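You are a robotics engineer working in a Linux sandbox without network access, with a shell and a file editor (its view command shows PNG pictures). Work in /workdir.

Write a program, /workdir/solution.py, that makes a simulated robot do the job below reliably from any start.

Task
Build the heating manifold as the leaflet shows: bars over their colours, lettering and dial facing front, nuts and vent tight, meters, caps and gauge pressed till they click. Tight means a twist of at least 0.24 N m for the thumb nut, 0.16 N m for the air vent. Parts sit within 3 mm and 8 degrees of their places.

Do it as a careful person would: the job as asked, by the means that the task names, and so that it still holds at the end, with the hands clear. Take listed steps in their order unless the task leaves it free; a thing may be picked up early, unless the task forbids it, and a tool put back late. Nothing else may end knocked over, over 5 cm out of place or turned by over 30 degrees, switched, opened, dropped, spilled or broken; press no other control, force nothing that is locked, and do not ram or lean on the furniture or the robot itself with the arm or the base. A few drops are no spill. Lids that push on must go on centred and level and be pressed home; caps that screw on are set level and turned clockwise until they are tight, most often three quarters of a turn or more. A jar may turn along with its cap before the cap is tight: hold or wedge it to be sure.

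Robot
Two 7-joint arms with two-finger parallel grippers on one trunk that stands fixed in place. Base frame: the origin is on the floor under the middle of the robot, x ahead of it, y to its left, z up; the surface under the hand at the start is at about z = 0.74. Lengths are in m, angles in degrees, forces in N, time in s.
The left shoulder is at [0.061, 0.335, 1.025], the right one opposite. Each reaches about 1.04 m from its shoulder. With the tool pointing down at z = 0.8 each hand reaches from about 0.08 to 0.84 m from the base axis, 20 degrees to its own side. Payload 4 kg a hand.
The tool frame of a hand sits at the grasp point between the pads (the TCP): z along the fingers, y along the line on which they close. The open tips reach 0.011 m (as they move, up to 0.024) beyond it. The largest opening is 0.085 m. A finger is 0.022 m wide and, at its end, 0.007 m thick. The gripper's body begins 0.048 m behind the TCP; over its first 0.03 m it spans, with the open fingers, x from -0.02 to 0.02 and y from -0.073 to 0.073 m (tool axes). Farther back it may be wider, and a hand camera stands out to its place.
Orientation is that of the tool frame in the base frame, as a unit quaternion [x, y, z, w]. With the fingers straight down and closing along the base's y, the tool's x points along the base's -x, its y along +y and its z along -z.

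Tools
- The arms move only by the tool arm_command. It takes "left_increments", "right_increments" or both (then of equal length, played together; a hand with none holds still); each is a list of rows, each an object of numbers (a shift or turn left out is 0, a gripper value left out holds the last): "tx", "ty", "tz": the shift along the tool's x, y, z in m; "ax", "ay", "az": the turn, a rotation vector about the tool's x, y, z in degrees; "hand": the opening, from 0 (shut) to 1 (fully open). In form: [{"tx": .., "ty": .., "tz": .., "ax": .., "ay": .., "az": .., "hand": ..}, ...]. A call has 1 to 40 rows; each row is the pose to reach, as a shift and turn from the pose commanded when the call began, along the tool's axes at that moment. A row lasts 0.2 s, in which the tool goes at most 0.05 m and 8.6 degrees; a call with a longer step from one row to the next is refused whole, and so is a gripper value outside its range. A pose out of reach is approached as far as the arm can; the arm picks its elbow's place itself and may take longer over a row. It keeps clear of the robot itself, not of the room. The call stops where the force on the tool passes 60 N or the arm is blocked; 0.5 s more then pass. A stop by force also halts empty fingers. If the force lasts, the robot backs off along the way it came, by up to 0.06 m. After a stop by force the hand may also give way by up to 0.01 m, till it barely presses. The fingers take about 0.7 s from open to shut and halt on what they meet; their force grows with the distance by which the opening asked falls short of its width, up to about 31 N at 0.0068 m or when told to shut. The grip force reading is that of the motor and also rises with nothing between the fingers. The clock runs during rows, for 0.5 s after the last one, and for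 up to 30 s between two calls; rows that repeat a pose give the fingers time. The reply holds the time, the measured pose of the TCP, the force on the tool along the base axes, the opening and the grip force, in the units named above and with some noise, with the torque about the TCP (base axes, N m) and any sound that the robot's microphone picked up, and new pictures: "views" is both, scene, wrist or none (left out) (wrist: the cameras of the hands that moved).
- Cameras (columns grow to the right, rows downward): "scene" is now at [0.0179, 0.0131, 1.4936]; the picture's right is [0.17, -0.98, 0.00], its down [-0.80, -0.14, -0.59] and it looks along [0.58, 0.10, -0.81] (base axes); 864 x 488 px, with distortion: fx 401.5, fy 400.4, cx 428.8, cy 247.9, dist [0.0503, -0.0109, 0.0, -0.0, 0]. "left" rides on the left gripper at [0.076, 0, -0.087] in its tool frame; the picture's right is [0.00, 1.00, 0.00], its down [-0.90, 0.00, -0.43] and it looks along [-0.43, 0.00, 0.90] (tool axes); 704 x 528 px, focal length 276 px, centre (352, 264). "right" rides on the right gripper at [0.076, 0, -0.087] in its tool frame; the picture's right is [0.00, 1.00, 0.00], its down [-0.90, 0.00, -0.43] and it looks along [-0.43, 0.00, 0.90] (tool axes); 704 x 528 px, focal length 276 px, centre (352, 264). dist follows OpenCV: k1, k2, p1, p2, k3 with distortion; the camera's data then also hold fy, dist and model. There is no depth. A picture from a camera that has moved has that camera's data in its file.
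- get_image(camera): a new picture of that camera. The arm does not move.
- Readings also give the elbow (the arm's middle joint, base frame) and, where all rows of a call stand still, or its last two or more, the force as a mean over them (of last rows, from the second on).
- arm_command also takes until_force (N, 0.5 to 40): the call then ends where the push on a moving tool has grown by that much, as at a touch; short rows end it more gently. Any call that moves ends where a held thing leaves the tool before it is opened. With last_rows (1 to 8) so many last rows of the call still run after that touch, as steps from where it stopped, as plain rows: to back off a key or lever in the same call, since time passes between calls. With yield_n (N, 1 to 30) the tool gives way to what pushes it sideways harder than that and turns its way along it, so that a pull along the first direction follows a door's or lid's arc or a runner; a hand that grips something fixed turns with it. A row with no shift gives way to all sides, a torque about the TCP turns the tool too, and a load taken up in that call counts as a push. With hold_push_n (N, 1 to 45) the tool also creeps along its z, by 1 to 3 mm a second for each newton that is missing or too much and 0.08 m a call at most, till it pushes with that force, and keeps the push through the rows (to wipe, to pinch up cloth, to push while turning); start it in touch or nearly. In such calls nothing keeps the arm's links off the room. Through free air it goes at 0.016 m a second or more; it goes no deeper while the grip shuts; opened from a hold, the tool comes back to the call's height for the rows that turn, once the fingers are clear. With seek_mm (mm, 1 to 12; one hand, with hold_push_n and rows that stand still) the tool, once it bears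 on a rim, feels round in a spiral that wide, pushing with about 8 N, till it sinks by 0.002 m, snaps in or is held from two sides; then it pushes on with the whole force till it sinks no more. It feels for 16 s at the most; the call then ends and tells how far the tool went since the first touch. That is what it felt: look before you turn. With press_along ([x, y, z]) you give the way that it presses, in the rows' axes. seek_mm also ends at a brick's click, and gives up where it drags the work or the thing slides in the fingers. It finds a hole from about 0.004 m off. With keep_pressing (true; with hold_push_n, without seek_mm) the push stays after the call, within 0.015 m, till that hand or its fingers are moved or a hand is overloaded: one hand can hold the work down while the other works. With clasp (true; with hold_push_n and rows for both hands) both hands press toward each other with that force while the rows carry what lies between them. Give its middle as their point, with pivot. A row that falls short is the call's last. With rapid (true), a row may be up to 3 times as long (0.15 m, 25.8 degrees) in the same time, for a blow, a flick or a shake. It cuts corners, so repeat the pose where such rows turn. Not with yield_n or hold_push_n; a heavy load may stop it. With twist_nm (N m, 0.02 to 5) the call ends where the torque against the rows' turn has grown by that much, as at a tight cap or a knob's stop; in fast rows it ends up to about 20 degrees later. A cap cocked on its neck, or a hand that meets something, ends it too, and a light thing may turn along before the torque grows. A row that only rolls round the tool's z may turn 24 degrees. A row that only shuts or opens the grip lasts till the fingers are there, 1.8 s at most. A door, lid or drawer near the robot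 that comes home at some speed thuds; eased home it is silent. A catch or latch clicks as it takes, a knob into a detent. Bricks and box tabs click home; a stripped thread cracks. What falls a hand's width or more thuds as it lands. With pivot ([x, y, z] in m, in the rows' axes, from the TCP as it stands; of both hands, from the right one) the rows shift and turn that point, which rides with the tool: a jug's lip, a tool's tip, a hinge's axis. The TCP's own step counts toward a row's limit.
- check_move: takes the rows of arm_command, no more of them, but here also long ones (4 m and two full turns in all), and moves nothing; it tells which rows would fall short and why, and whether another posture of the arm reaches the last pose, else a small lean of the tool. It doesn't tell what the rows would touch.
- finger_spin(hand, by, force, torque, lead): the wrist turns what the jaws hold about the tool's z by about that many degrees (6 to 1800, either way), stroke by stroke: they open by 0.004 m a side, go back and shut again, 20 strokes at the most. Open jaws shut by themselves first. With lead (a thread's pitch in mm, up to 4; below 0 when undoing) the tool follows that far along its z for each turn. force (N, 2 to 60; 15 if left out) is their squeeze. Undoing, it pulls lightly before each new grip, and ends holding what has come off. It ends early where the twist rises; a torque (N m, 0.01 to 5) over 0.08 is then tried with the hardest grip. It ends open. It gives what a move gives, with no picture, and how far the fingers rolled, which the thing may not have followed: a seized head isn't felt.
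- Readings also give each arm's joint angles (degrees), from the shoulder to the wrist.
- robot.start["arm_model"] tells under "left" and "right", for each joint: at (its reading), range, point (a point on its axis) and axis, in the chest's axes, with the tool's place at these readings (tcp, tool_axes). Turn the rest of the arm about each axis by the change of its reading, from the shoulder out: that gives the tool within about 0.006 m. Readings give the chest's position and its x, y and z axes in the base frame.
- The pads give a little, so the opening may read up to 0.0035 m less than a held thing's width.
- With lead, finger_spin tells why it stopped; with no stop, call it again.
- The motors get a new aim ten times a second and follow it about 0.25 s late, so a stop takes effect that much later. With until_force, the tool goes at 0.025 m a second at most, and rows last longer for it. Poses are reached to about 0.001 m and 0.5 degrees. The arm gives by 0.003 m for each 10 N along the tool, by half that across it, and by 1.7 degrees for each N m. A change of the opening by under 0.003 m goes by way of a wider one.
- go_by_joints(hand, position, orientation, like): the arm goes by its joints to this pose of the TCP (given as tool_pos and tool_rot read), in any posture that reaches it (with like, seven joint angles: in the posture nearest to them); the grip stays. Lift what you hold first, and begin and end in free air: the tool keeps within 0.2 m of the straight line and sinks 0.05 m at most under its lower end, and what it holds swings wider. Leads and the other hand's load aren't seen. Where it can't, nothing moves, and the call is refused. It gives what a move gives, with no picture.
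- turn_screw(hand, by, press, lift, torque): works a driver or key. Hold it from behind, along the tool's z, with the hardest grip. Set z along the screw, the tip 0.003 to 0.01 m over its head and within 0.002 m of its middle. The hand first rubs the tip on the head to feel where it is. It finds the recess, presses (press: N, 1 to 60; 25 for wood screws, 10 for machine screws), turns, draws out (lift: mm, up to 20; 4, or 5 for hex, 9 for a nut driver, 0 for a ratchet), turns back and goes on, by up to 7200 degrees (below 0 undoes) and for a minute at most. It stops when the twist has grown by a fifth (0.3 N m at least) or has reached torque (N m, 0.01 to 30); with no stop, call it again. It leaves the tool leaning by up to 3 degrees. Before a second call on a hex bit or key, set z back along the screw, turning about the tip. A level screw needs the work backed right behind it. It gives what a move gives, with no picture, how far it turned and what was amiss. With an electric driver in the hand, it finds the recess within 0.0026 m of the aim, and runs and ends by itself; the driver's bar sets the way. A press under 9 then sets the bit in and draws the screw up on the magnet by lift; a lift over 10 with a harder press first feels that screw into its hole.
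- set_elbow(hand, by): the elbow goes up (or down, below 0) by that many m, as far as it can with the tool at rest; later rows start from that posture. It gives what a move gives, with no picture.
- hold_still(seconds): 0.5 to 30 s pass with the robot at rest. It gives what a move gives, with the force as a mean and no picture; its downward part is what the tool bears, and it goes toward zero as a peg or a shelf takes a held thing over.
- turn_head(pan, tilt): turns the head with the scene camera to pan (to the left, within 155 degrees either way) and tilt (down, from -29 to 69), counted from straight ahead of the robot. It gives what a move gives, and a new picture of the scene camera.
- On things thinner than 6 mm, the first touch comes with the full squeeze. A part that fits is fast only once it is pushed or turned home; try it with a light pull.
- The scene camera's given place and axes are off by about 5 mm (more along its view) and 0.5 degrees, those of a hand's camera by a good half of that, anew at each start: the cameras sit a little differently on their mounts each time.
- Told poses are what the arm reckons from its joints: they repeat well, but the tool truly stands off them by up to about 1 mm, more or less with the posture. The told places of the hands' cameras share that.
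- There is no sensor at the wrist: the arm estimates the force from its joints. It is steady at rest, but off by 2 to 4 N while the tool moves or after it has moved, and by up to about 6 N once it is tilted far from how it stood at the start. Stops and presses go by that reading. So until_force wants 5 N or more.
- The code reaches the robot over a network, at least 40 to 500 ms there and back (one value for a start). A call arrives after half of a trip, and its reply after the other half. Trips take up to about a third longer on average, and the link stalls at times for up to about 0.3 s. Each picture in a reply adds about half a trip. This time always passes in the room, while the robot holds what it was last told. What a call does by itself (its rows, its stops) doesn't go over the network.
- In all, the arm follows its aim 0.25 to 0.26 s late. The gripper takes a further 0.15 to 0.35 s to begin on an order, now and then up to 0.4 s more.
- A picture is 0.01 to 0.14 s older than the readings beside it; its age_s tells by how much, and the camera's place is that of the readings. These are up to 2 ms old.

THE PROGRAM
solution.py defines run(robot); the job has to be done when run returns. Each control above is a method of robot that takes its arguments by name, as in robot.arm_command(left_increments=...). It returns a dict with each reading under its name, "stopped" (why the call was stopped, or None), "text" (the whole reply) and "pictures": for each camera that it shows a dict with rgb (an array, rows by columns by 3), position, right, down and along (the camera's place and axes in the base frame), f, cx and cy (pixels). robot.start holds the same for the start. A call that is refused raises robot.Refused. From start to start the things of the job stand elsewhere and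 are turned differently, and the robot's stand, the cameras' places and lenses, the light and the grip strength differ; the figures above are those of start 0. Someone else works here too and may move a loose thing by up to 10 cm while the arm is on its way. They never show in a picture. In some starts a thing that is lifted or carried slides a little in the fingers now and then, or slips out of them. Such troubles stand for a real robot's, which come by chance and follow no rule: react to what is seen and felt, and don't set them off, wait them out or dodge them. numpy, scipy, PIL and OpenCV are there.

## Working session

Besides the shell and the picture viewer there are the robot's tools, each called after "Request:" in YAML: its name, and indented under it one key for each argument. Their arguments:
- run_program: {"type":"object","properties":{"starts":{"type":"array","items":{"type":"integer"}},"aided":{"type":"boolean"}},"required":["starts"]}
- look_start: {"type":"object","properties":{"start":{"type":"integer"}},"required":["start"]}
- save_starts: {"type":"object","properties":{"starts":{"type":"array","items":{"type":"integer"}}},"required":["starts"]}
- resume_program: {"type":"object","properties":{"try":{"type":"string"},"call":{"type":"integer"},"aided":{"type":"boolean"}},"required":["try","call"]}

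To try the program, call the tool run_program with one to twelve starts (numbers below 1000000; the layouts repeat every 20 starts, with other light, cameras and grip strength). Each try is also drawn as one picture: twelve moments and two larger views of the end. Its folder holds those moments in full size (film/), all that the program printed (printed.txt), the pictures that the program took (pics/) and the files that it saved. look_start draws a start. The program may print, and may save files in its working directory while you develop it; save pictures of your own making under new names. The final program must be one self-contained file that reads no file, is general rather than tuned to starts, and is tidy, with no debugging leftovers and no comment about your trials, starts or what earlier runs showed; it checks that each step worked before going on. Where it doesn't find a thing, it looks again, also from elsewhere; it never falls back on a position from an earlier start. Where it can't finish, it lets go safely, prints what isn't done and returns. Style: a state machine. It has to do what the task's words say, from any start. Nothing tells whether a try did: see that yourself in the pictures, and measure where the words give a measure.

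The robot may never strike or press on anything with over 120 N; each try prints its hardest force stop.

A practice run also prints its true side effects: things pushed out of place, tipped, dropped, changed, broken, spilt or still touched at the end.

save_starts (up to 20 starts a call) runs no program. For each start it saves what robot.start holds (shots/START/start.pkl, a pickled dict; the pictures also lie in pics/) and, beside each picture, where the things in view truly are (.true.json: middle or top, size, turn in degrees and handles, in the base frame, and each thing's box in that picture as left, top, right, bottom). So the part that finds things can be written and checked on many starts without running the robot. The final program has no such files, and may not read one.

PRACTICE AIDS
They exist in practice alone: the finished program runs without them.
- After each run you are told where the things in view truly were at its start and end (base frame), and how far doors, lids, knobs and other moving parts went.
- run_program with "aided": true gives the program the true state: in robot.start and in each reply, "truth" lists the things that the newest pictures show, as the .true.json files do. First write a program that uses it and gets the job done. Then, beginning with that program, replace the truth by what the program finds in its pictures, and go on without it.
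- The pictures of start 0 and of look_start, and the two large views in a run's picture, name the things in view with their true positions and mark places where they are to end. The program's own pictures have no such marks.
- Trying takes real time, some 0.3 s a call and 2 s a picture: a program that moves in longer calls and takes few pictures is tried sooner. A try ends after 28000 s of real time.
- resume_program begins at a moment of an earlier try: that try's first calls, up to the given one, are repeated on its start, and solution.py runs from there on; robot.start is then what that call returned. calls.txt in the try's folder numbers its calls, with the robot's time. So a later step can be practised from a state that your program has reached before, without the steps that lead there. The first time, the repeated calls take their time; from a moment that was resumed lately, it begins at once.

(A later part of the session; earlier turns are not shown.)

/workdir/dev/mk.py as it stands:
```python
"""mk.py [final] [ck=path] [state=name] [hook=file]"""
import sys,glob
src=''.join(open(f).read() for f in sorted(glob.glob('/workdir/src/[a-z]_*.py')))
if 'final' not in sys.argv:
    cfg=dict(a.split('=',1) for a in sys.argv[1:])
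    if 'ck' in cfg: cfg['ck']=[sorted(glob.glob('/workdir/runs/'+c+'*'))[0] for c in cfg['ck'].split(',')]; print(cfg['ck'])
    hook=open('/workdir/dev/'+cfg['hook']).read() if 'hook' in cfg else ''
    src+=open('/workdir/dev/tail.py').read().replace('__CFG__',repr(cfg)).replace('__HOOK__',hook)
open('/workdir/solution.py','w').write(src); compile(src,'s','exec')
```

```bash
cd /workdir; cat src/g_machine.py
```

```text
# ----------------------------------------------------------------------------
# The state machine. Each state is a method that returns the next one.
# ----------------------------------------------------------------------------

MOST_TRIES = 20          # setbacks and extra moves in one job
PITCH = 1.25             # of the threads


class Builder:
    def __init__(self, robot):
        self.robot = robot
        self.arms = [Arm(robot, side) for side in ("left", "right")]
        self.bench, self.jobs = Bench(), leaflet_jobs()
        self.arm, self.job, self.plan = self.arms[0], None, None
        self.calibrated = False
        self.held = None        # the pose of the carried part in the tool's frame
        self.inside = False     # the fingers are at a part
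        self.spots = None       # where a search has yet to look
        self.clues = []         # where it begins
        self.suspect = None     # what it may have found
        self.failed = []        # arms and tool poses at which this job has met a setback
        self.tries = 0

    def run(self, state):
        while state:
            try:
                state = state()
            except Setback as setback:
                print(f"{self.job.name if self.job else 'survey'}: {setback}")
                self.tries += 1
                state = self.recover if self.tries < MOST_TRIES + 3 else self.finish

    # -- getting to know the bench

    def survey(self):
        """Find the leaflet and the bracket with the head camera."""
        for arm in self.arms:
            self.park(arm)
        for pan, tilt in ((0, 52), (15, 45), (-15, 58)):
            picture = self.arm.call("turn_head", pan=pan, tilt=tilt)["pictures"]["scene"]
            view = View(picture, camera_place(picture), [(gripper_shape(FULL_OPENING), arm.tool) for arm in self.arms])
            sights, spots = [(view, view.clear())], dots(range(200, 1000, 6), range(-750, 750, 6), [BENCH_Z])
            for bracket in candidates(sights, BRACKET, turns(BRACKET, 5), spots, 0.65):
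                for leaflet in candidates(sights, LEAFLET, [pose()], spots[spots[:, 0] > bracket[0, 3] + 80], 0.6):
                    seeds = [leaflet @ pose(0, y) for y in range(-200, 201, 25)]
                    self.bench.leaflet = best_fit([view], LEAFLET.shape, seeds, (10, 20), 16)[0]
                    self.bench.bracket.place = bracket
                    return self.calibrate
        raise Setback("the bracket or the leaflet is not in sight")

    def calibrate(self):
        """Look round with each hand, and learn from the bracket just where its camera sits."""
        bench, overviews, all_views = self.bench, [], []
        for arm in self.arms[::-1]:
            self.use(arm)
            tools = [bench.leaflet @ tool_pose(x, arm.sign * 320, 300, 180, lean)
                     for x, lean in ((-400, 0), (-150, -8))]
            middle = bench.bracket.place[:3, 3]
            for winding, lean, aside in ((180, -20, 20), (110, 20, 0), (50, 0, 0), (260, 15, 0)):
                tools.append(tool_pose(*middle, heading(middle - arm.shoulder) + winding, lean) @ pose(aside, 0, -185))
            views = [self.picture(tool) for tool in tools]
            nearby = candidates([(view, view.clear()) for view in views[2:]], BRACKET,
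                                [bench.bracket.place @ pose(yaw=yaw) for yaw in np.arange(-6, 6.1, 1.5)],
                                dots(range(-42, 43, 3), range(-42, 43, 3), [0]), 0.6)
            if not nearby:
                raise Setback("the bracket is not where it was seen")
            terms = [(view, lambda x, view=view: inv(view.place @ pose(*x[:6])) @ nearby[0] @ pose(*x[6:]))
                     for view in views]
            x, quality = align(BRACKET.shape, terms, (3, 3, 4, 0.15, 0.15, 0.15, 10, 10, 3, 2), 20)
            if quality < 0.5:
                raise Setback(f"the {arm.side} camera could not be set true")
            bench.bracket.place = raised(nearby[0] @ pose(*x[6:]), -x[8])
            arm.mount = arm.mount @ pose(*x[:6])
            arm.datum[2] += x[8]
            arm.read(arm.reply)
            for view in views:
                view.place = raised(view.place @ pose(*x[:6]), -x[8])
            overviews.append(views[1])
            all_views = views[2:] + all_views + views[:2]
        leaflets = candidates([(view, view.clear()) for view in overviews], LEAFLET, [bench.leaflet],
                              dots(range(-36, 37, 2), range(-20, 21, 2), [0]), 0.6)
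        if leaflets:
            bench.leaflet = fit(overviews, LEAFLET.shape, leaflets[0], (5, 5), 5)[0]
        bench.find_missing(overviews)
        for view in all_views:
            bench.notice(view)
        self.calibrated = True
        return self.choose

    def search(self):
        """Look at the next spot for what is lacking."""
        bench, views = self.bench, []
        spot, winding = self.spots.pop(0)
        for view in self.views_around(spot, BENCH_Z + 160, (winding, winding - 100)):
            views.append(view)
            bench.find_missing([view])
            bench.check_rack(view, self.lacking())
            bench.notice(view)
            if not self.lacking() & bench.astray:
                return self.choose
        if bench.bracket not in bench.missing:
            finds = [bench.find_perched(views, part, spot, 130, [self.seat_place()] * (part is self.job.kind))
                     for part in self.lacking() & bench.astray]
            score, self.suspect = max(finds, key=lambda find: find[0])
            if score > 0.33:
                return self.examine
        return self.choose

    def examine(self):
        """Look closely and from all sides at what may be a fallen part."""
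        bench, part, spot = self.bench, self.suspect.kind.part, self.suspect.middle()
        views = []
        for view in self.views_around(spot, spot[2] + max(80, part.shape.radius), (80, 180, 280)):
            views.append(view)
            bench.notice(view)
        if part in self.lacking():
            score, thing = bench.find_perched(views, part, spot, 30, [self.suspect.upright_frame()])
            if score > (0.41 if self.tries < MOST_TRIES / 2 else 0.33):
                for view in views:
                    thing = thing.right_way_round(view, [thing])
                bench.things.append(thing.perched())
            else:
                bench.mirages.append((part, spot))
        return self.choose

    # -- one part after the other

    def choose(self):
        """Decide what comes next."""
        bench = self.bench
        self.job, self.plan = next((job for job in self.jobs if not job.done), None), None
        if not self.job or self.tries >= MOST_TRIES:
            return self.finish
        if not self.calibrated:
            return self.survey
        if not bench.missing and not self.lacking():
            self.spots, self.clues = None, []
        elif self.spots is None:
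            self.spots = self.search_spots()
        if self.spots:
            return self.search
        bench.missing = [thing for thing in bench.missing if apart(thing.place, NOWHERE) < 1]
        if self.job.thing:
            return self.inspect
        taken = [job.thing for job in self.jobs]
        things = [thing for thing in bench.located() if thing.kind.part is self.job.kind and thing not in taken]
        things.sort(key=lambda thing: (not thing.kind.righting and thing.holder is not thing,
                                       apart(thing.place, self.seat_place())))
        in_the_way = [other for other in bench.loose() for thing in things
                      if norm(other.middle() - thing.middle()) < other.kind.shape.radius + 45]
        for thing in things + in_the_way:
            self.plan = self.plan_move(thing, self.arms)
            if self.plan:
                return self.approach
        self.tries += MOST_TRIES // 2
        self.spots, bench.mirages = self.search_spots(), []
        raise Setback(f"no {self.job.kind.name} " + ("can be taken hold of" if things else "is in sight"))

    def approach(self):
        """Go over the part and see just where it is."""
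        bench, plan, thing = self.bench, self.plan, self.plan.thing
        self.use(plan.arm)
        for extra in (0, 50):
            view = self.picture(raised(self.hover(plan), extra))
            shown = [other for other in ([] if thing.holder else bench.notice(view))
                     if other.kind.part is thing.kind.part and norm(other.middle() - thing.middle()) < 15]
            if shown:
                thing = shown[0]
                break
            if thing not in bench.things:
                return self.miss(thing)
            place = bench.match(view, thing, (3, 3, 0))
            if place is not None:
                thing.place = place
                break
        else:
            return self.miss(thing)
        if thing.kind.part is GAUGE and GAUGE in bench.astray:
            self.look_at_dial(thing)
        self.plan = self.plan_move(thing, [self.arm])
        if not self.plan:
            raise Setback(f"the {thing.kind.name} is out of this hand's reach")
        return self.grasp if self.plan.grip.width else self.drag

    def drag(self):
        """Draw a part away from what hems it in."""
        arm, plan = self.arm, self.plan
        tool = plan.tool()
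        self.travel(self.hover(plan))
        arm.grip(0)
        self.inside = True
        expect_free(arm.line(raised(tool, 8), 10))
        arm.line(raised(tool, -8), 2.5, until_force=6)
        arm.line(plan.goal @ inv(plan.thing.place) @ arm.tool, 3, hold_push_n=7)
        plan.thing.place, self.failed = plan.goal, []
        self.tries += 1
        self.withdraw()
        return self.choose

    def grasp(self):
        arm, plan = self.arm, self.plan
        self.enter(15)
        held = squeezed(inv(arm.tool) @ plan.thing.place, plan.grip)
        if plan.rough:
            self.bench.astray.add(plan.thing.kind.part)
            top = carry(plan.thing.place, plan.thing.kind.shape.corners)[:, 2].max()
            arm.line(self.bench.way_out(plan.thing, top, 7) @ raised(arm.tool, 1), 4, until_force=10)
            expect_free(arm.line(raised(arm.tool, 15), 4, until_force=14))
        self.held = held
        self.bench.things.remove(plan.thing)
        expect_free(arm.line(raised(arm.tool, 22), 8))
        self.tries += bool(plan.result)
        return self.set_down if plan.result else self.carry

    def carry(self):
        """Bring the part over its seat, and see how it and the manifold lie."""
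        job, plan = self.job, self.plan
        for extra, reach in ((22, 4), (50, 10)):
            view = self.picture(raised(plan.goal @ inv(self.held), job.entry + extra))
            self.follow_slide(view)
            change = self.bench.track(view, self.base(), reach, [(job.kind.shape, self.arm.tool @ self.held)])
            if change is not None:
                plan.goal = change @ plan.goal
                return self.seat
        self.miss_manifold()
        raise Setback("the manifold is not where it was")

    def seat(self):
        arm, job, plan = self.arm, self.job, self.plan
        if not self.lower(job.entry, job.short) and not (self.tries % 3 and "two sides" in str(arm.reply["stopped"])):
            expect_free(arm.line(raised(arm.tool, job.entry), 8))
            self.tries += 1
            if self.tries % 3:
                return self.carry
            self.bench.astray.add(job.kind)
            self.miss_manifold()
            raise Setback("it does not go on")
        self.held = None
        self.set_on(Thing(job.kind, plan.goal))
        return self.press if job.clicks else self.release

    def press(self):
        """Push the part home, harder at each further try."""
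        if not self.arm.clicked:
            self.arm.line(raised(self.arm.tool, -9), 1.5, until_force=min(18 + 8 * self.tries, 38))
        return self.release

    def tighten(self):
        """Run the part down with a light grip; then turn it with the hardest, past the point where the fingers slip."""
        job, swing, grip = self.job, self.plan.swing, self.plan.grip
        height = max(0.0, (job.thing.place - self.seat_place())[2, 3])
        strokes = int(np.ceil((height + 0.3) / PITCH * 180 / swing))
        job.turning, idle = True, [0.0]
        for _ in range(strokes):
            self.turn(swing, grip.opening)
            idle.append(self.turn(-swing, grip.width - 3.5, height / strokes))
        swing = min(swing, 45)
        for _ in range(5):
            self.turn(swing, grip.opening)
            twists = sorted(self.turn(yaw, 0) for yaw in np.linspace(swing, -swing, 9)[1:])
            if np.mean(twists[-4:]) - np.median(idle) >= job.twist:
                job.fast = True
                return self.release
        raise Setback("it does not get tight")

    def release(self):
        self.withdraw()
        self.job.fast |= self.job.clicks and self.arm.clicked
        return self.inspect

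    def inspect(self):
        """Look at the part on its seat. Where a doubt remains, or it isn't fast yet, the fingers go back to it."""
        job, bench = self.job, self.bench
        seen = None
        for view in self.views_of(job.thing):
            place = bench.match(view, job.thing, (2, 2, 3), (0, 7, 13))
            if place is not None:
                seen = place
                if apart(place, job.thing.place) < 2.6 and abs(place - job.thing.place)[2, 3] < 3.5:
                    job.sure = True
                    break
        else:
            if seen is not None and job.turning:
                job.thing.place, job.fast = seen, job.fast and self.tries > 2
                self.tries += 1
            elif seen is not None and not (job.fast and job.clicks) and self.tries < 6:
                job.thing.place, job.thing = seen, None
                raise Setback("it does not sit as it should")
        if not job.fast or not job.sure:
            return self.regrip if self.tries < MOST_TRIES else self.finish
        job.done, self.tries, self.failed = True, 0, []
        return self.choose

    def regrip(self):
        """Take hold of the part where it sits: to screw it down, to try it with a light pull or just to feel it."""
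        job = self.job
        planner = Planner(self.bench, self.arms, job.thing, self.failed)
        self.plan = planner.to_turn() if job.twist else planner.in_place()
        if not self.plan:
            raise Setback("no hand can get at it")
        job.thing.place = self.plan.goal
        self.use(self.plan.arm)
        arm = self.arm
        place = self.bench.match(self.picture(self.hover(self.plan)), job.thing, (2, 2, 0))
        if place is not None:
            job.thing.place = place
        try:
            self.enter(0)
        except Setback:
            if place is None:
                self.miss(job.thing)
                job.thing = None
            raise
        job.sure, arm.clicked = True, False
        if job.twist and not job.fast:
            return self.tighten
        if job.clicks and not job.fast:
            self.tries += 1
            job.fast = bool(arm.line(raised(arm.tool, 4), 0.8, until_force=6)["stopped"])
            return self.release if job.fast else self.press
        return self.release

    def set_down(self):
        """Stand the part on the bench, or put it back where it came from."""
        plan = self.plan
        entry = 13 if plan.result.holder else 5
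        self.follow_slide(self.picture(raised(plan.goal @ inv(self.held), entry + 20)))
        self.lower(entry, beyond=2.0 if plan.result.holder else 0.3)
        self.held = None
        self.bench.things.append(plan.result)
        self.withdraw()
        return self.choose

    # -- when a step has gone wrong, and the end

    def recover(self):
        """Get the hand free, with the part put back if it still has it."""
        arm, plan, job = self.arm, self.plan, self.job
        if self.held is not None:
            arm.grip(0)
            if self.holds():
                self.failed.append((arm, plan.goal @ plan.grip.place))
                plan.goal, plan.result = plan.thing.place, plan.thing
                return self.set_down
            held, self.held = self.held, None
            self.bench.astray.add(plan.thing.kind.part)
            if not plan.result and alike(arm.tool @ held, plan.goal, job.entry + 8, 30):
                self.set_on(Thing(job.kind, plan.goal))
                self.clues += [arm.tool[:3, 3], plan.thing.place[:3, 3]]
            else:
                self.clues += list(np.linspace(arm.tool[:3, 3], plan.thing.place[:3, 3], 3))
            self.spots, self.inside = None, False
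        elif plan:
            self.failed.append((arm, plan.tool()))
            if self.inside and (plan.rough or plan.thing.holder is plan.thing):
                self.bench.mirages += [(plan.thing.kind.part, plan.thing.middle())] * (len(self.failed) > 2)
                self.miss(plan.thing)
        self.withdraw()
        return self.choose

    def finish(self):
        """Let go, move the hands clear and tell what isn't done."""
        try:
            if self.held is not None:
                self.arm.line(raised(self.arm.tool, BENCH_Z - self.arm.tool[2, 3]), 5, until_force=6)
                self.held = None
            if self.inside:
                self.withdraw()
            for arm in self.arms:
                self.park(arm)
        except Setback as setback:
            print(f"The hands could not be parked: {setback}")
        undone = [job.name for job in self.jobs if not job.done]
        print("Not done: " + ", ".join(undone) if undone else "The manifold is built.")

    # -- bookkeeping

    def base(self):
        """What carries the present job's part."""
        return self.job.base.thing if self.job.base else self.bench.bracket

    def seat_place(self):
        return self.base().place @ self.job.seat

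    def plan_move(self, thing, arms):
        job, planner = self.job, Planner(self.bench, arms, thing, self.failed)
        if thing.kind.part is not job.kind:
            return planner.aside()
        return planner.next_move(raised(self.seat_place(), job.thread), job.entry)

    def set_on(self, thing):
        job = self.job
        job.thing, job.fast, job.turning, job.sure = thing, not job.clicks and not job.twist, False, False
        thing.holder = self.bench.bracket
        self.bench.things.append(thing)

    def lacking(self):
        """The kinds of which fewer parts are known than the leaflet calls for."""
        wanted, known = [job.kind for job in self.jobs], [thing.kind.part for thing in self.bench.things]
        return {kind for kind in wanted if known.count(kind) < wanted.count(kind)}

    def miss(self, thing):
        """Note that a part is not where it was."""
        bench = self.bench
        print(f"{self.job.name}: the {thing.kind.name} is not where it was")
        if thing.holder and thing.holder.kind is STAND and thing.kind not in bench.astray:
            bench.missing.append(thing.holder)
        elif thing in bench.things:
            bench.things.remove(thing)
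            bench.missing += [bench.rack] * (thing.holder is bench.rack)
        bench.astray.add(thing.kind.part)
        self.tries += 1
        self.clues.insert(0, thing.place[:3, 3])
        self.spots = None
        return self.choose

    def miss_manifold(self):
        self.bench.missing.append(self.bench.bracket)
        self.clues, self.spots = [self.bench.bracket.place[:3, 3]], None

    def search_spots(self):
        """Places to look at, each with the hand's winding: the clues, then the whole bench from two sides."""
        bench = self.bench
        area = list(carry(bench.leaflet, dots((-400, -240, -100), (-500, -260, 0, 240, 460), [0])))
        if self.clues:
            area += list(carry(bench.bracket.place, dots((-60, 60), [0], [0])))
        area.sort(key=lambda spot: norm(spot - (self.clues or [self.arm.tool[:3, 3]])[0]))
        return [(spot, 180) for spot in self.clues + area] + [(spot, 280) for spot in area]

    # -- motions

    def use(self, arm):
        for other in self.arms:
            if other is not arm or arm.twisted():
                self.park(other)
        self.arm = arm

    def park(self, arm):
        """Let an arm wait high at its own side."""
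        if not arm.parked:
            self.arm, self.inside = arm, False
            self.travel(tool_pose(350, self.bench.leaflet[1, 3] + arm.sign * 400, BENCH_Z + 330, 180))
            arm.raise_elbow()
            if arm.twisted():
                arm.untwist()
            arm.parked = True

    def travel(self, target, **options):
        """Move the working arm clear of everything on the bench; a part is carried low, with room to swing."""
        arm, bench, loaded = self.arm, self.bench, self.held is not None
        load = gripper_shape(FULL_OPENING).skin
        if loaded:
            skin = self.plan.thing.kind.shape.skin
            load = np.vstack([carry(pose(pitch=swing) @ self.held, skin) for swing in (-7, 7)])
        body = np.vstack([gripper_shape(round(arm.width)).skin, load])
        relief = cv2.dilate(bench.relief(), cv2.getStructuringElement(cv2.MORPH_ELLIPSE, (7, 7)))
        unknown = 145 if bench.missing else 38 if self.spots or not loaded else 0
        relief = np.maximum(relief, BENCH_Z + unknown)

        def clearance(tool):
            points = carry(tool, body)
            return tool[2, 3] + (lookup(relief, points) - points[:, 2]).max() + 12

        depth = bench.leaflet[0, 3] - 20 - (0.7 * self.plan.thing.kind.shape.radius if loaded else 0)
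        arm.travel(target, clearance, None if loaded else BENCH_Z + 140, depth, **options)

    def picture(self, target):
        self.travel(target, views="wrist")
        return self.arm.view()

    def views_around(self, spot, height, windings):
        """Pictures of a spot by the nearer hand, one for each winding."""
        self.use(self.arms[0 if spot[1] > 0 else 1])
        x, y = max(spot[0], 380), spot[1]
        outward = np.array([x, y]) - self.arm.shoulder[:2]
        for winding in windings:
            yield self.picture(tool_pose(x, y, height, heading(outward) + winding, -15 * (norm(outward) > 420)))

    def look_at_dial(self, thing):
        """Tell from the side which way a gauge that has been astray faces."""
        tools = [tool_pose(*thing.middle() + [0, 0, 70], yaw_of(thing.place) + side, 10) for side in (90, -90)]
        view = self.picture(min(tools, key=lambda tool: abs(self.arm.winding(tool) - 180)))
        seen = thing.right_way_round(view, [thing])
        thing.kind, thing.place = seen.kind, seen.place

    def views_of(self, thing):
        """Pictures of a part on the manifold: the last one taken, if any, then two from other sides."""
        if self.arm.side in self.arm.reply.get("pictures", {}):
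            yield self.arm.view()
        self.use(self.arms[0 if thing.place[1, 3] > 0 else 1])
        for winding in (110, 250):
            yaw = heading(thing.place[:3, 3] - self.arm.shoulder) + winding
            view = self.picture(tool_pose(*thing.place[:3, 3] + [0, 0, 90], yaw))
            if self.bench.track(view, self.base(), 10) is None:
                self.miss_manifold()
                raise Setback("the manifold is not where it was")
            yield view

    @staticmethod
    def hover(plan):
        return plan.tool() @ pose(z=-reach_in(plan.thing.kind, plan.grip) - 20)

    def enter(self, rise):
        """Put the fingers round the part and close them, in a pose from which the hand can still rise."""
        arm, plan = self.arm, self.plan
        thing, grip = plan.thing, plan.grip
        higher = raised(plan.tool(), rise)
        tool = raised(arm.within_reach(higher, (higher @ grip.pinch())[:3, 3])[0], -rise)
        if apart(arm.tool, self.hover(plan)) > 15 or not alike(arm.tool, self.hover(plan), 80, 12):
            self.travel(self.hover(plan))
        arm.grip(grip.opening)
        self.inside = True
        expect_free(arm.line(tool @ pose(z=-reach_in(thing.kind, grip)), 20))
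        arm.line(tool, 5, until_force=12)
        if not alike(arm.tool, tool, 3.5, 5):
            raise Setback("the fingers met something")
        arm.grip(0)
        self.check_hold()

    def holds(self):
        plan, width = self.plan, self.plan.grip.width
        return abs(self.arm.width - width) < (max(width - 6, 4) if plan.rough else 4 + abs(plan.askew) / 3)

    def check_hold(self):
        if not self.holds():
            raise Setback(f"the fingers are {self.arm.width:.0f} mm apart, and not on the part")

    def follow_slide(self, view):
        """See how far the part has slid in the fingers."""
        self.check_hold()
        pinch = self.plan.grip.pinch()
        shape = self.plan.thing.kind.shape.moved(inv(pinch) @ self.held)
        start = self.arm.tool @ pinch
        spread = (2, 0.4, 2, 0, 2.5)
        seeds = [raised(start, -drop) for drop in (0, 5, 10, 15)] + [start @ pose(x) for x in (-6, 6)]
        fits = [fit([view], shape, seed, spread, 4) for seed in seeds]
        place, quality = max(fits, key=lambda result: result[1] + 0.08 * (result is fits[0]))
        if place is not fits[0][0]:
            place, quality = fit([view], shape, place, spread, 4)
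        slide = inv(start) @ place
        if quality > 0.4 and (abs(slide[0, 3]) > 1.6 or abs(slide[2, 3]) > 2 or tilt_of(slide) > 3.5):
            self.held = pinch @ slide @ inv(pinch) @ self.held

    def lower(self, entry, short=4.5, beyond=2.0):
        """Let the part down to its goal, feeling for the way in if it meets a rim; tells whether it got there."""
        arm, goal = self.arm, self.plan.goal
        arm.clicked = False
        above, below = raised(goal, entry + 3), raised(goal, -beyond)
        expect_free(arm.line(above @ inv(self.held), 10, above[:3, 3]))
        arm.line(below @ inv(self.held), 2.5, goal[:3, 3], until_force=8)
        self.check_hold()
        if not arm.clicked and (arm.tool @ self.held - goal)[2, 3] > short and entry > 5:
            down = (-arm.tool[2, :3]).tolist()
            arm.follow([arm.tool] * 5, hold_push_n=12, seek_mm=4, press_along=down, views="wrist")
            self.follow_slide(arm.view())
        return arm.clicked or (arm.tool @ self.held - goal)[2, 3] < short + 1

    def turn(self, yaw, opening, sink=0.0):
        """Set the fingers, swing the hand round the part's axis to this yaw and tell the twist that it meets there.

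        The motion is taken from where the hand stands: a part that bends it aside must not be steered against.
        """
        arm, grip, thing = self.arm, self.plan.grip, self.job.thing
        here = wrap(yaw_of(inv(thing.place) @ arm.tool @ inv(grip.place)))
        tools = [thing.place @ pose(z=-share * sink, yaw=here + share * (yaw - here)) @ grip.place
                 for share in np.linspace(0, 1, int(abs(yaw - here) / (8 if opening else 4)) + 2)]
        tools = [arm.within_reach(tool, (tool @ grip.pinch())[:3, 3])[0] for tool in tools]
        expect_free(arm.follow([arm.tool @ inv(tools[0]) @ tool for tool in tools], opening))
        thing.place = raised(thing.place, -sink)
        if opening < grip.width:
            self.check_hold()
        return arm.reply[arm.side + "_ft_torque"][2]

    def withdraw(self):
        """Let go, back out along the fingers, rise clear of everything and open wide for a picture."""
        arm, plan = self.arm, self.plan
        if self.inside:
            arm.grip(max(plan.grip.opening, arm.width))
            arm.line(arm.tool @ pose(z=-reach_in(plan.thing.kind, plan.grip)), 8)
            self.inside = False
        self.travel(raised(arm.tool, 15))
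        arm.grip(FULL_OPENING, views="wrist")


def run(robot):
    builder = Builder(robot)
    builder.run(builder.choose)
```

```bash
cd /workdir; python3 dev/mk.py final; cp -r src src_v6; cat src/d_bench.py
```

```text
# ----------------------------------------------------------------------------
# What stands on the bench
# ----------------------------------------------------------------------------

CELL = 5                 # of the height map
NOWHERE = pose(2000)     # stands for the pose of what has not been seen yet


@dataclass(eq=False)
class Thing:
    kind: Kind
    place: np.ndarray
    holder: "Thing" = None          # the bracket, rack or stand with which it goes; itself if it lies on one by chance

    def root(self):
        return self.holder or self

    def perched(self):
        self.holder = self
        return self

    def middle(self):
        return (self.place @ self.kind.shape.middle)[:3, 3]

    def upright_frame(self):
        return self.place @ self.kind.rest

    def footprint(self):
        return cv2.convexHull(np.float32(carry(self.place, self.kind.shape.corners)[:, :2]))

    def overlaps(self, other):
        return cv2.intersectConvexConvex(self.footprint(), other.footprint())[0] > 100

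    def right_way_round(self, view, known):
        """This thing or its twin, as the picture tells, or else as it was known to be."""
        if not self.kind.twin:
            return self
        twin = Thing(self.kind.twin[0], self.place @ self.kind.twin[1])
        return max((self, twin), key=lambda thing: sense(view, thing.kind, thing.place) + 0.4 * any(
            old.kind is thing.kind and alike(old.place, thing.place, 15, 90 if old.kind.repeat else 180)
            for old in known))

    def blends(self, other, view):
        """Whether the two cover much the same part of a picture."""
        hulls = [cv2.convexHull(np.float32(view.project(carry(thing.place, thing.kind.shape.corners))))
                 for thing in (self, other)]
        return cv2.intersectConvexConvex(*hulls)[0] > 0.5 * min(map(cv2.contourArea, hulls))


def turns(kind, step):
    return [pose(yaw=yaw) for yaw in np.arange(0, kind.repeat or 1, step)]


def spun(kind, place):
    """The pose changed about the thing's middle in the ways that its colours may not tell apart."""
    middle = pose(*kind.paint[0][1].mean(0)[:2])
    span = norm(carry(inv(middle), kind.shape.corners)[:, :2], axis=1).max()
    step = 180 if kind.part is STRAP else min(20, 500 / span)
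    return [place @ middle @ turn @ inv(middle) for turn in turns(kind, step)]


def fit_part(views, kind, place, spread, blockers):
    """A part's best fit. A strap is also tried farther along itself, since its long edges match anywhere."""
    best = fit(views, kind.shape, place, spread, 4, blockers)
    if kind.part is STRAP:
        best = best_fit(views, kind.shape, [best[0] @ pose(x) for x in (0, -6, 6)], spread, 4, blockers)
    return best


def resting(part, place):
    """A part at any pose, as the kind whose way of resting is nearest to that."""
    if part is COLLAR and tilt_of(place) > 90:
        place = place @ pose(z=part.shape.corners[:, 2].max(), pitch=180)
    spins = [pose(yaw=yaw) for yaw in range(0, 360, part.repeat if part.repeat > 60 else 15)]
    things = [Thing(part, place)] + [Thing(kind, place @ spin @ inv(kind.rest))
                                     for kind in FALLEN if kind.part is part for spin in spins]
    return min(things, key=lambda thing: round(tilt_of(thing.place)))


def cells(points):
    """Column and row of each point in the height map."""
    return np.int32(np.clip(np.rint(points[:, :2] / CELL) + [0, 200], 0, [239, 399]))


def lookup(grid, points):
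    """A map's values at these points."""
    return grid[tuple(cells(points).T[::-1])]


class Bench:
    def __init__(self):
        self.leaflet, self.bracket, self.rack = NOWHERE, Thing(BRACKET, NOWHERE), Thing(RACK, NOWHERE)
        bars = [Thing(kind, raised(NOWHERE, STAND_Z), Thing(STAND, NOWHERE)) for kind in BARS]
        self.things = [self.bracket, self.rack, *bars, *(bar.holder for bar in bars),
                       *(Thing(kind, NOWHERE @ slot, self.rack) for kind, slot in RACKED)]
        self.missing = [self.rack, *(bar.holder for bar in bars)]   # holders that have to be found
        self.astray = set()                                         # parts that may have fallen over
        self.mirages = []                                           # parts that seemed to be at a spot but were not

    def located(self):
        return [thing for thing in self.things if thing.root() not in self.missing]

    def shapes(self, *without):
        return [(thing.kind.shape, thing.place) for thing in self.located() if thing not in without]

    def loose(self):
        return [thing for thing in self.things if thing.kind.grips and not thing.holder]

    def shift(self, thing, place):
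        """Note a thing's new pose; all that goes with it follows. Returns the change."""
        change = place @ inv(thing.place)
        for other in self.things:
            if other.root() is thing.root():
                other.place = change @ other.place
        return change

    # -- room

    def floor(self, step):
        """Spots of the bench that the leaflet, the boxes and the walls leave free."""
        spots = dots(range(-660, 76, step), range(-620, 612, step), [0])
        return carry(self.leaflet, spots[(spots[:, 0] < -8) | (abs(spots[:, 1]) > 218)])

    def relief(self, *without):
        """A map of how high things reach."""
        heights = np.full((400, 240), BENCH_Z, np.float32)
        shapes = self.shapes(*without) + [(LEAFLET_STEPS, self.leaflet)]
        solids = [carry(place, prism.corners) for shape, place in shapes for prism in shape.prisms]
        for corners in sorted(solids, key=lambda corners: corners[:, 2].max()):
            cv2.fillConvexPoly(heights, cv2.convexHull(cells(corners)), float(corners[:, 2].max()))
        return heights

    def free_spots(self, thing):
        """Places with room around them; first those that are nearest to both arms."""
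        room = CELL * cv2.distanceTransform(np.uint8(self.relief(thing) <= BENCH_Z), cv2.DIST_L2, 5)
        spots = dots(range(350, 700, 10), range(-420, 421, 10), [BENCH_Z])
        room = lookup(room, spots) - norm(thing.kind.shape.corners[:, :2], axis=1).max()
        cost = norm(abs(spots[:, :2]) + [-60, 335], axis=1) + 5 * np.maximum(70 - room, 0)
        chosen = []
        for spot in spots[room > 8][np.argsort(cost[room > 8])]:
            if len(chosen) < 10 and all(norm(spot - other) > 80 for other in chosen):
                chosen.append(spot)
        return chosen

    def way_out(self, thing, level, enough):
        """The short shift that gives a thing the most room, or enough, from all that is higher than `level`."""
        room = CELL * cv2.distanceTransform(np.uint8(self.relief(thing) < level), cv2.DIST_L2, 5)
        outline = carry(thing.place, thing.kind.shape.skin)
        shifts = np.vstack([np.c_[circle(distance), np.zeros(24)] for distance in (0, 8, 15, 25, 40)])
        scores = [min(lookup(room, outline + shift).min(), enough) - 0.1 * norm(shift) for shift in shifts]
        return pose(*shifts[np.argmax(scores)])

    def gaps(self, shape, place, *without):
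        """How far the hand's shape at this pose stays from each thing near it."""
        gaps = [LEAFLET.shape.gap(carry(inv(self.leaflet) @ place, shape.skin)).min()]
        extent = norm(shape.corners @ place[:2, :3].T, axis=1).max()
        for other, where in self.shapes(*without):
            if apart(place, where) < other.radius + extent:
                relative = inv(where) @ place
                gaps.append(min(other.gap(carry(relative, shape.skin)).min(),
                                shape.gap(carry(inv(relative), other.skin)).min()))
        return np.array(gaps)

    # -- finding things

    def clear(self, view, *without):
        """The pixels that no known thing but these covers."""
        return view.clear(self.shapes(*without) + [(Shape(LEAFLET.shape.drawn), self.leaflet)])

    def find_missing(self, views):
        """Look for the missing holders, each as a whole with what it holds."""
        for root in list(self.missing):
            group = [(thing.kind, inv(root.place) @ thing.place) for thing in self.things if thing.root() is root]
            shape = sum((kind.shape.moved(place) for kind, place in group[1:]), group[0][0].shape.moved(group[0][1]))
            paint = [(colour, carry(place, points)) for kind, place in group if kind.shape.radius > 100
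                     for colour, points in kind.paint]
            whole = Kind("whole", shape, paint, 360 if root is self.bracket else 180)
            sights = [(view, self.clear(view, *self.loose())) for view in views]
            fits = [best_fit([min(views, key=lambda view: apart(view.place, place))], shape,
                             [place, place @ pose(yaw=180)], (6, 6, 0, 3), 12, self.shapes(*self.loose()))
                    for place in [root.place, *candidates(sights, whole, turns(whole, 5), self.floor(7), 0.55)[:3]]]
            place, quality = max(fits, key=lambda result: result[1])
            if quality > 0.55:
                self.shift(root, place)
                self.missing.remove(root)

    def track(self, view, thing, reach, blockers=()):
        """Fit a large thing to a picture, within `reach` of its known pose; returns the change, or None."""
        place, quality = fit([view], thing.kind.shape, thing.place, (reach / 2, reach / 2, 1, reach / 8), reach,
                             self.shapes(thing) + list(blockers))
        return self.shift(thing, place) if quality > 0.38 else None

    def match(self, view, thing, spread, heights=(0,)):
        """Where a picture shows a part near its known pose, or that much higher; None if it doesn't."""
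        kind, (colour, points) = thing.kind, thing.kind.paint[0]
        best, least = None, 0.3 if thing.holder else 0.45
        for height, yaw in itertools.product(heights, (0, 20, -20) if kind.repeat == 60 else (0,)):
            place, quality = fit([view], kind.shape, thing.place @ pose(z=height, yaw=yaw),
                                 (*spread, 6 * bool(kind.repeat)), 4, self.shapes(thing))
            score = quality * colour_share([(view, view.clear())], colour, carry(place, points)) - 0.08 * bool(height)
            if score > least:
                best, least = place, score
        return best

    def check_rack(self, view, kinds):
        """Look whether parts of these kinds stand in their holes."""
        for kind, slot in RACKED:
            thing = Thing(kind, self.rack.place @ slot, self.rack)
            vacant = all(apart(thing.place, other.place) > 15 for other in self.things)
            if kind in kinds and vacant and self.match(view, thing, (2, 2, 0)) is not None:
                self.things.append(thing)

    def guesses(self, view, clear):
        """Kinds and poses that the colours of a picture suggest. Fallen parts are only told from nearby."""
        spots = self.floor(3)
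        busy = cv2.dilate(np.uint8(clear & ~view.colours["bench"]), np.ones((5, 5)))
        spots = spots[view.read(busy, view.project(spots + [0, 0, 12])) > 0]
        distances = norm(spots - view.place[:3, 3], axis=1)
        for kind in (*SCATTERED, *(kind for kind in (METER, VENT, GAUGE, *FALLEN) if kind.part in self.astray)):
            near = distances < (520 if kind in SCATTERED else min(420, 1.7 * (view.place[2, 3] - BENCH_Z)))
            rests = turns(kind, 4 if kind.part is STRAP else 12 if kind.repeat > 60 else 60)
            for place in candidates([(view, clear)], kind, rests, spots[near], 0.55):
                yield from ((kind, seed) for seed in spun(kind, place))

    def notice(self, view):
        """Bring the loose parts up to date with a picture; returns those that it shows."""
        known, clear = self.shapes(*self.loose()), self.clear(view, *self.loose())
        for thing in self.loose():
            if colour_share([(view, clear)], "bench", carry(thing.place, thing.kind.paint[0][1])) > 0.7:
                self.things.remove(thing)
        loose, found = self.loose(), []
        for kind, place in [(old.kind, old.place) for old in loose] + [*self.guesses(view, clear)]:
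            whole = view.sees(carry(inv(view.place) @ place, kind.shape.skin[::3]))[1].mean() > 0.8
            if whole and stands_out(view, clear, kind, place) > 0.5:
                place, quality = fit_part([view], kind, place, (3, 3, 0, 10 * bool(kind.repeat)), known)
                distinct = stands_out(view, clear, kind, place)
                least = 0.6 if kind.part is STRAP and STRAP in self.astray else 0.7
                if quality > 0.5 and distinct > least and quality + distinct > least + 0.7:
                    thing = Thing(kind, place).right_way_round(view, loose)
                    familiar = any(old.kind is thing.kind and apart(old.place, place) < 5 for old in loose)
                    score = quality + distinct + 0.1 * sense(view, thing.kind, thing.place) + 0.05 * familiar
                    found.append((score, thing))
        fresh = []
        for _, thing in sorted(found, key=lambda entry: -entry[0]):
            rivals = fresh + [old for old in loose if thing.kind.righting and old.kind.part is not thing.kind.part]
            if not any(thing.overlaps(other) or thing.blends(other, view) for other in rivals):
                fresh.append(thing)
        self.things = [old for old in self.things if old not in loose or not any(map(old.overlaps, fresh))] + fresh
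        return fresh

    def find_perched(self, views, part, around, reach, hints=()):
        """Look in several pictures for a part that lies anyhow, as on something or against it.

        Returns how well the likeliest pose matches (0 to 1) and the thing at that pose, or None.
        """
        known, best = self.shapes(), (0.0, None)
        solids = known + [(LEAFLET.shape, self.leaflet)]
        scans = [Scan(view, solids) for view in views]
        spots = np.random.default_rng(0).uniform((-reach, -reach, 0), (reach, reach, 1), (1000 * reach, 3))
        spots[:, :2] += around[:2]
        tops = lookup(cv2.dilate(self.relief(), np.ones((9, 9))), spots) + 35
        spots[:, 2] = BENCH_Z + 8 + spots[:, 2] * (tops - BENCH_Z - 8)
        flips = [part.shape.middle @ flip @ inv(part.shape.middle) for flip in (pose(), pose(pitch=180), pose(yaw=180))]
        for seed, flip in itertools.product([*hints, *hunt(scans, part, spots)], flips[:2 + (part.repeat == 360)]):
            place, quality = fit_part(views, part, seed @ flip, (3, 3, 3, 10 * bool(part.repeat), 10, 10), known)
            seen, hits = np.array([scan.colours(part, place[None])[:, 0] for scan in scans]).T
            skin, thing = carry(place, part.shape.skin), resting(part, place)
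            gap = min(skin[:, 2].min() - BENCH_Z, *(shape.gap(carry(inv(at), skin)).min() for shape, at in solids))
            score = quality * hits.sum() / max(seen.sum(), 0.5) * (1.3 if part in BARS else 1)
            new = all(kind is not part or norm(thing.middle() - spot) > 10 for kind, spot in self.mirages)
            if score > best[0] and np.sort(seen)[-2] > 0.2 and -7 < gap < 6 and new:
                best = score, thing
        return best
```

```bash
cd /workdir; cat src/f_plan.py
```

```text
# ----------------------------------------------------------------------------
# The leaflet's steps, and choosing an arm and a grip for each move
# ----------------------------------------------------------------------------

@dataclass(eq=False)
class Job:
    name: str
    kind: Kind
    base: "Job"             # whose part carries this one; None for the bracket
    seat: np.ndarray        # in the frame of that part
    entry: float            # it may first touch this far above its seat
    short: float = 4.5      # and it is on once it is this near
    clicks: bool = False
    twist: float = 0.0      # N m that it has to resist once it is screwed tight
    thread: float = 0.0     # it rests this far above its seat before it is screwed down
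    thing: Thing = None     # the part, once it is set on
    turning: bool = False   # it has been turned onto its thread
    fast: bool = False      # it has clicked, is tight or needs neither
    sure: bool = False      # it has been seen or felt there since
    done: bool = False


def leaflet_jobs():
    red = Job("red bar", RED_BAR, None, pose(0, -ROW_Y, CRADLE_Z), 22)
    blue = Job("blue bar", BLUE_BAR, None, pose(0, ROW_Y, CRADLE_Z), 22)
    studs, ports = list(enumerate((-STUD_X, STUD_X), 1)), list(enumerate(PORT_X[:3], 1))
    return [red, blue,
            *(Job(f"strap {n}", STRAP, None, pose(x, 0, 66, 90), 27, 2.0) for n, x in studs),
            *(Job(f"thumb nut {n}", NUT, None, pose(x, 0, 81.7), 17, twist=0.24, thread=7.5) for n, x in studs),
            *(Job(f"insert {n}", INSERT, blue, pose(x, 0, 31, 30), 13) for n, x in ports),
            *(Job(f"cap {n}", CAP, blue, pose(x, 0, 30), 32, clicks=True) for n, x in ports),
            Job("air vent", VENT, blue, pose(PORT_X[3], 0, 32), 13, twist=0.16, thread=4.9),
            *(Job(f"meter {n}", METER, red, pose(x, 0, 32, 30), 13, clicks=True) for n, x in ports),
            *(Job(f"collar {n}", COLLAR, red, pose(x, 0, 30), 62) for n, x in ports),
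            Job("gauge", GAUGE, red, pose(PORT_X[3], 0, 32), 13, clicks=True)]


@dataclass(eq=False)
class Plan:
    arm: Arm
    thing: Thing
    grip: Grip
    goal: np.ndarray        # the thing's pose as it is let go
    result: Thing = None    # what then stands on the bench or in stock; None on the manifold
    swing: int = 0          # how far the hand can turn it to either side
    rough: bool = False     # any hold will do
    askew: float = 0.0      # how far the fingers meet a bar off square

    def tool(self):
        """The tool's pose as it takes hold."""
        return self.thing.place @ rolled(self.askew) @ self.grip.place


def rolled(angle):
    """A bar's turn about its own axis."""
    return pose(z=15.4, roll=angle) @ pose(z=-15.4)


def same_poses(kind, place):
    """The poses at which a kind is as it is at this one."""
    return [place @ pose(yaw=yaw) for yaw in range(0, 360, kind.repeat or 15)]


def squeezed(held, grip):
    """The pose in the tool's frame that a part takes as the fingers centre and square it."""
    pinch = (grip.place @ grip.pinch())[:3, 3]
    turn = Rotation.align_vectors([[0, 1, 0]], [held[:3, :3] @ grip.place[:3, 1]])[0].as_matrix() @ held[:3, :3]
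    return frame(turn, carry(held, pinch) * [1, 0, 1] - turn @ pinch)


def makeshift_grips(thing):
    """Pinches from any side and on any end of a thing, wherever it is not much wider just beside the pads."""
    skin, middle, result = carry(thing.place, thing.kind.shape.skin), thing.middle(), []
    start = pose(*middle[:2], max(skin[:, 2].min() + 2, middle[2] - 8), yaw_of(thing.place))
    for grip, x, z, roll in itertools.product(grips(0, 0, leans=(0, 12, -12, 27, -27)), (0, 8, -8, 16, -16, 24, -24),
                                              (0, 7), (0, 12, -12)):
        pinch = start @ pose(z=z, yaw=yaw_of(grip.place)) @ pose(x, yaw=-yaw_of(grip.place)) @ grip.place @ grip.pinch()
        pinch = pinch @ pose(roll=roll)
        points = carry(inv(pinch), skin)
        between, near = (points[(abs(points[:, 0]) < 9 + more) & (points[:, 2] < INSET + more), 1] for more in (-1, 3))
        if len(between) > 3 and max(9, np.ptp(near) - 7) < (width := np.ptp(between)) < 70:
            tool = pinch @ pose(0, between.min() + width / 2, INSET - gripper_tip(width))
            cost = grip.cost / 2 + abs(x) + z + abs(roll) + width / 2 + 2 * (np.ptp(near) - width)
            result.append(Grip(inv(thing.place) @ tool, width, round(width + 10), cost))
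    return result


def reach_in(kind, grip):
    """How far the hand has to back out of a grip to be clear of the part."""
    points = carry(inv(grip.place), kind.shape.skin)
    return gripper_tip(grip.width) - points[abs(points[:, 0]) < 20, 2].min() + 5


def posture_cost(arm, tool, rise, most_tilt, bent_back):
    """How awkward a pose is for an arm that must also reach `rise` higher; infinite if it cannot."""
    wrist = arm.wrist(tool)
    across = max(0.0, -arm.sign * tool[1, 3], -arm.sign * (wrist + arm.shoulder)[1])
    ahead = (wrist + arm.shoulder)[0] - across / 2
    if across > 270 or ahead < 100 or not NEAREST < norm(wrist) < FARTHEST + 6 * most_tilt:
        return np.inf
    twist, nod, spin = arm.wrist_angles(tool)
    tilt = arm.within_reach(raised(tool, rise))[1] / most_tilt
    bendable = 20 <= nod <= 112 or bent_back and nod < -20
    if tilt > 1 or not bendable or abs(spin) > 145 or not 35 <= arm.winding(tool) <= 325:
        return np.inf
    return 20 * tilt + 80 * tilt ** 2 + (spin / 60) ** 2 + (twist / 40) ** 2 + (across / 100) ** 2 + 20 * (nod < 0)


class Planner:
    """Weighs the ways to take one thing and to set it down. Tool poses that have failed count against a way."""

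    def __init__(self, bench, arms, thing, failed):
        self.bench, self.arms, self.thing, self.failed = bench, arms, thing, failed
        self.known = {}

    def crowding(self, grip, tool):
        hand = gripper_shape(grip.opening)
        if carry(tool, hand.corners)[:, 2].min() < BENCH_Z + 1:
            return np.inf
        gaps = self.bench.gaps(hand, tool, self.thing)
        return np.inf if gaps.min() < 1 else 0.5 * (np.maximum(9 - gaps, 0) ** 2).sum()

    def cost(self, arm, grip, place, rise, most_tilt):
        tool = place @ grip.place
        key = (arm, grip.opening, rise, most_tilt, np.int32(np.rint(tool * 50)).tobytes())
            cost = posture_cost(arm, tool, rise, most_tilt, self.thing.kind in BARS and tilt_of(tool) < 130)
            if cost < np.inf:
                failures = sum(other is arm and alike(tool, where, 25, 25) for other, where in self.failed)
                cost += self.crowding(grip, tool) + (60 * failures if failures < 2 else np.inf)
            self.known[key] = cost

    def best(self, grips, goals, rise, most_tilt=8, skews=(0,)):
        """The best plan among the grips and the goals, each a pose and what results there; or None."""
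        least, best = np.inf, None
        for grip, arm, askew in itertools.product(sorted(grips, key=lambda grip: grip.cost), self.arms, skews):
            if grip.cost >= least:
                break
            start = self.thing.place @ rolled(askew)
            first = grip.cost + 0.15 * askew ** 2 + self.cost(arm, grip, start, 15, most_tilt)
            for goal, result in goals:
                if first < least and (total := first + self.cost(arm, grip, goal, rise, 3.5)) < least:
                    least, best = total, Plan(arm, self.thing, grip, goal, result, askew=askew)
        return best

    def to_seat(self, seat, rise):
        kind = self.thing.kind
        return self.best(kind.grips, [(goal, None) for goal in same_poses(kind, seat)], rise)

    def fetch_bar(self, seat, rise):
        """A move for a bar that has been dropped. It need not be met squarely, since the fingers square it.

        One on its side or back is let go on a stand, so far turned that it drops a quarter turn nearer to upright.
        """
        bench, kind, roll = self.bench, self.thing.kind, heading(self.thing.place[2, [2, 1]])
        holders, skews = [thing.holder for thing in bench.things], (0, 7, -7, 14, -14, 20, -20)
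        stands = [raised(stand.place, STAND_Z) for stand in bench.located()
                  if stand.kind is STAND and stand not in holders]
        quarters = [quarter for quarter in (0, 90, -90, 180, -180) if abs(wrap(roll - quarter)) < 66]
        for quarter, beds in itertools.product(quarters, (stands, [seat])):
            if quarter:
                holds = grips(31, 19, ACROSS, (0, 10, -10), [-3], slack=20)
                holds = [replace(grip, place=rolled(-quarter) @ grip.place) for grip in holds]
                side = np.sign(quarter)
                goals = [(bed @ pose(0, -6 * side, 6) @ rolled(quarter - 58 * side),
                          Thing(kind, bed @ rolled(quarter - 90 * side)).perched())
                         for bed in (bed @ pose(yaw=yaw) for bed in beds for yaw in ACROSS)]
                plan = self.best(holds, goals, 15, 12, skews)
            else:
                shallow = [replace(grip, cost=grip.cost + 15) for grip in grips(32, 14, ACROSS, slack=20)]
                plan = self.best(grips(32, 8, ACROSS, slack=22) + shallow, [(seat, None)], rise, 12, skews)
            if plan:
                return plan
        return None

    def righting_cost(self, kind, place):
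        """How awkward it is to right a part on the spot."""
        goals = [pose(*place[:3, 3], yaw) @ kind.righting.release for yaw in range(0, 360, 30)]
        return min(grip.cost + self.cost(arm, grip, place, 15, 8)
                   + min(self.cost(arm, grip, goal, 15, 3.5) for goal in goals)
                   for grip in kind.righting.grips for arm in self.arms)

    def to_bench(self, way):
        """A move to a free spot, if possible such that the next one can be made from there."""
        thing = self.thing
        spots = [spot for spot in self.bench.free_spots(thing)
                 if way.result is not thing.kind or norm(spot - thing.place[:3, 3]) > 30]
        for handy, choice in itertools.product((True, False), (spots[:3], spots[3:])):
            results = [Thing(way.result, pose(*spot, yaw)) for spot in choice for yaw in range(0, 360, 30)]
            if handy and way.result.righting:
                results = [result for result in results if self.righting_cost(way.result, result.place) < 60]
            plan = self.best(way.grips, [(result.place @ way.release, result) for result in results], 15)
            if plan:
                return plan
        return None

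    def next_move(self, seat, rise):
        """Straight to the seat if that can be done, else turned upright or brought to a better spot."""
        thing, kind = self.thing, self.thing.kind
        if kind in BARS:
            return self.fetch_bar(seat, rise) if thing.holder is thing else self.to_seat(seat, rise)
        if kind.righting:
            thing.place = min(same_poses(kind, thing.place), key=lambda place: self.righting_cost(kind, place))
        plan = self.to_bench(kind.righting) if kind.righting else self.to_seat(seat, rise)
        cramped = plan and kind.righting and self.crowding(plan.grip, thing.place @ plan.grip.place) > 8 and all(
            norm(spot - thing.place[:3, 3]) > 25 for spot in self.bench.free_spots(thing))
        if not plan or cramped or self.hemmed():
            return self.aside() or plan or self.aside(makeshift=True) or self.to_drag()
        return plan

    def aside(self, makeshift=False):
        """A move to a free spot, the same way up."""
        thing = self.thing
        plan = self.to_bench(Way(makeshift_grips(thing) if makeshift else thing.kind.grips, pose(), thing.kind))
        return plan and replace(plan, rough=makeshift or self.hemmed())

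    def hemmed(self):
        """Whether the thing lies on something by chance, or has rolled under something."""
        thing = self.thing
        if thing.holder:
            return thing.holder is thing
        skin = carry(thing.place, thing.kind.shape.skin)
        return thing.kind.part in self.bench.astray and lookup(self.bench.relief(thing), skin).max() > skin[:, 2].max()

    def to_drag(self):
        """For a thing that leaves no room for a grip: the shut fingers press on its top and draw it into the open."""
        def free(goal):
            return all(self.bench.gaps(kind.shape, raised(place + share * (goal - place), 3), thing).min() > -1.5
                       for share in (0.5, 1))

        def handiness(goal):
            return min(grip.cost + self.cost(arm, grip, goal, 15, 8) for grip in kind.grips for arm in self.arms)

        thing, kind, place = self.thing, self.thing.kind, self.thing.place
        goals = filter(free, [pose(*shift) @ place for distance in (25, 45) for shift in circle(distance, sides=12)])
        top = pose(*kind.paint[0][1].mean(0)[:2], kind.shape.corners[:, 2].max())
        touches = [Grip(top @ tool_pose(0, 0, 1 + np.hypot(lean, roll) / 6, yaw, lean, roll) @ pose(z=-gripper_tip(0)),
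                        0, 0, 0.06 * (lean ** 2 + roll ** 2))
                   for yaw, lean, roll in itertools.product(ALL_ROUND, (0, 14, -14, 27, -27), (0, 14, -14, 27, -27))]
        plans = (self.best(touches, [(goal, thing)], 15) for goal in sorted(goals, key=handiness)[:3])
        return next(filter(None, plans), None)

    def in_place(self):
        """A grip on the thing where it sits."""
        return self.best(self.thing.kind.grips, [(self.thing.place, None)], 0)

    def to_turn(self):
        """The grip on a round thing that allows the longest strokes about its axis."""
        plans, spot = [], self.thing.place[:3, 3]
        for arm, grip in itertools.product(self.arms, self.thing.kind.grips):
            if abs(wrap(yaw_of(grip.place) - 180)) < 1:
                grip, place = replace(grip, opening=round(grip.width + 9)), pose(*spot, heading(spot - arm.shoulder))
                costs = np.cumsum([sum(self.cost(arm, grip, place @ pose(yaw=side * yaw), 0, 2.5) for side in (1, -1))
                                   for yaw in range(0, 76, 15)])
                steps = np.isfinite(costs).sum() - 1
                if steps >= 2:
                    cost = grip.cost + costs[steps] / steps / 4 - 10 * steps
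                    plans.append((cost, Plan(arm, self.thing, grip, place, swing=15 * steps)))
        return min(plans, key=lambda entry: entry[0], default=(0, None))[1]
```

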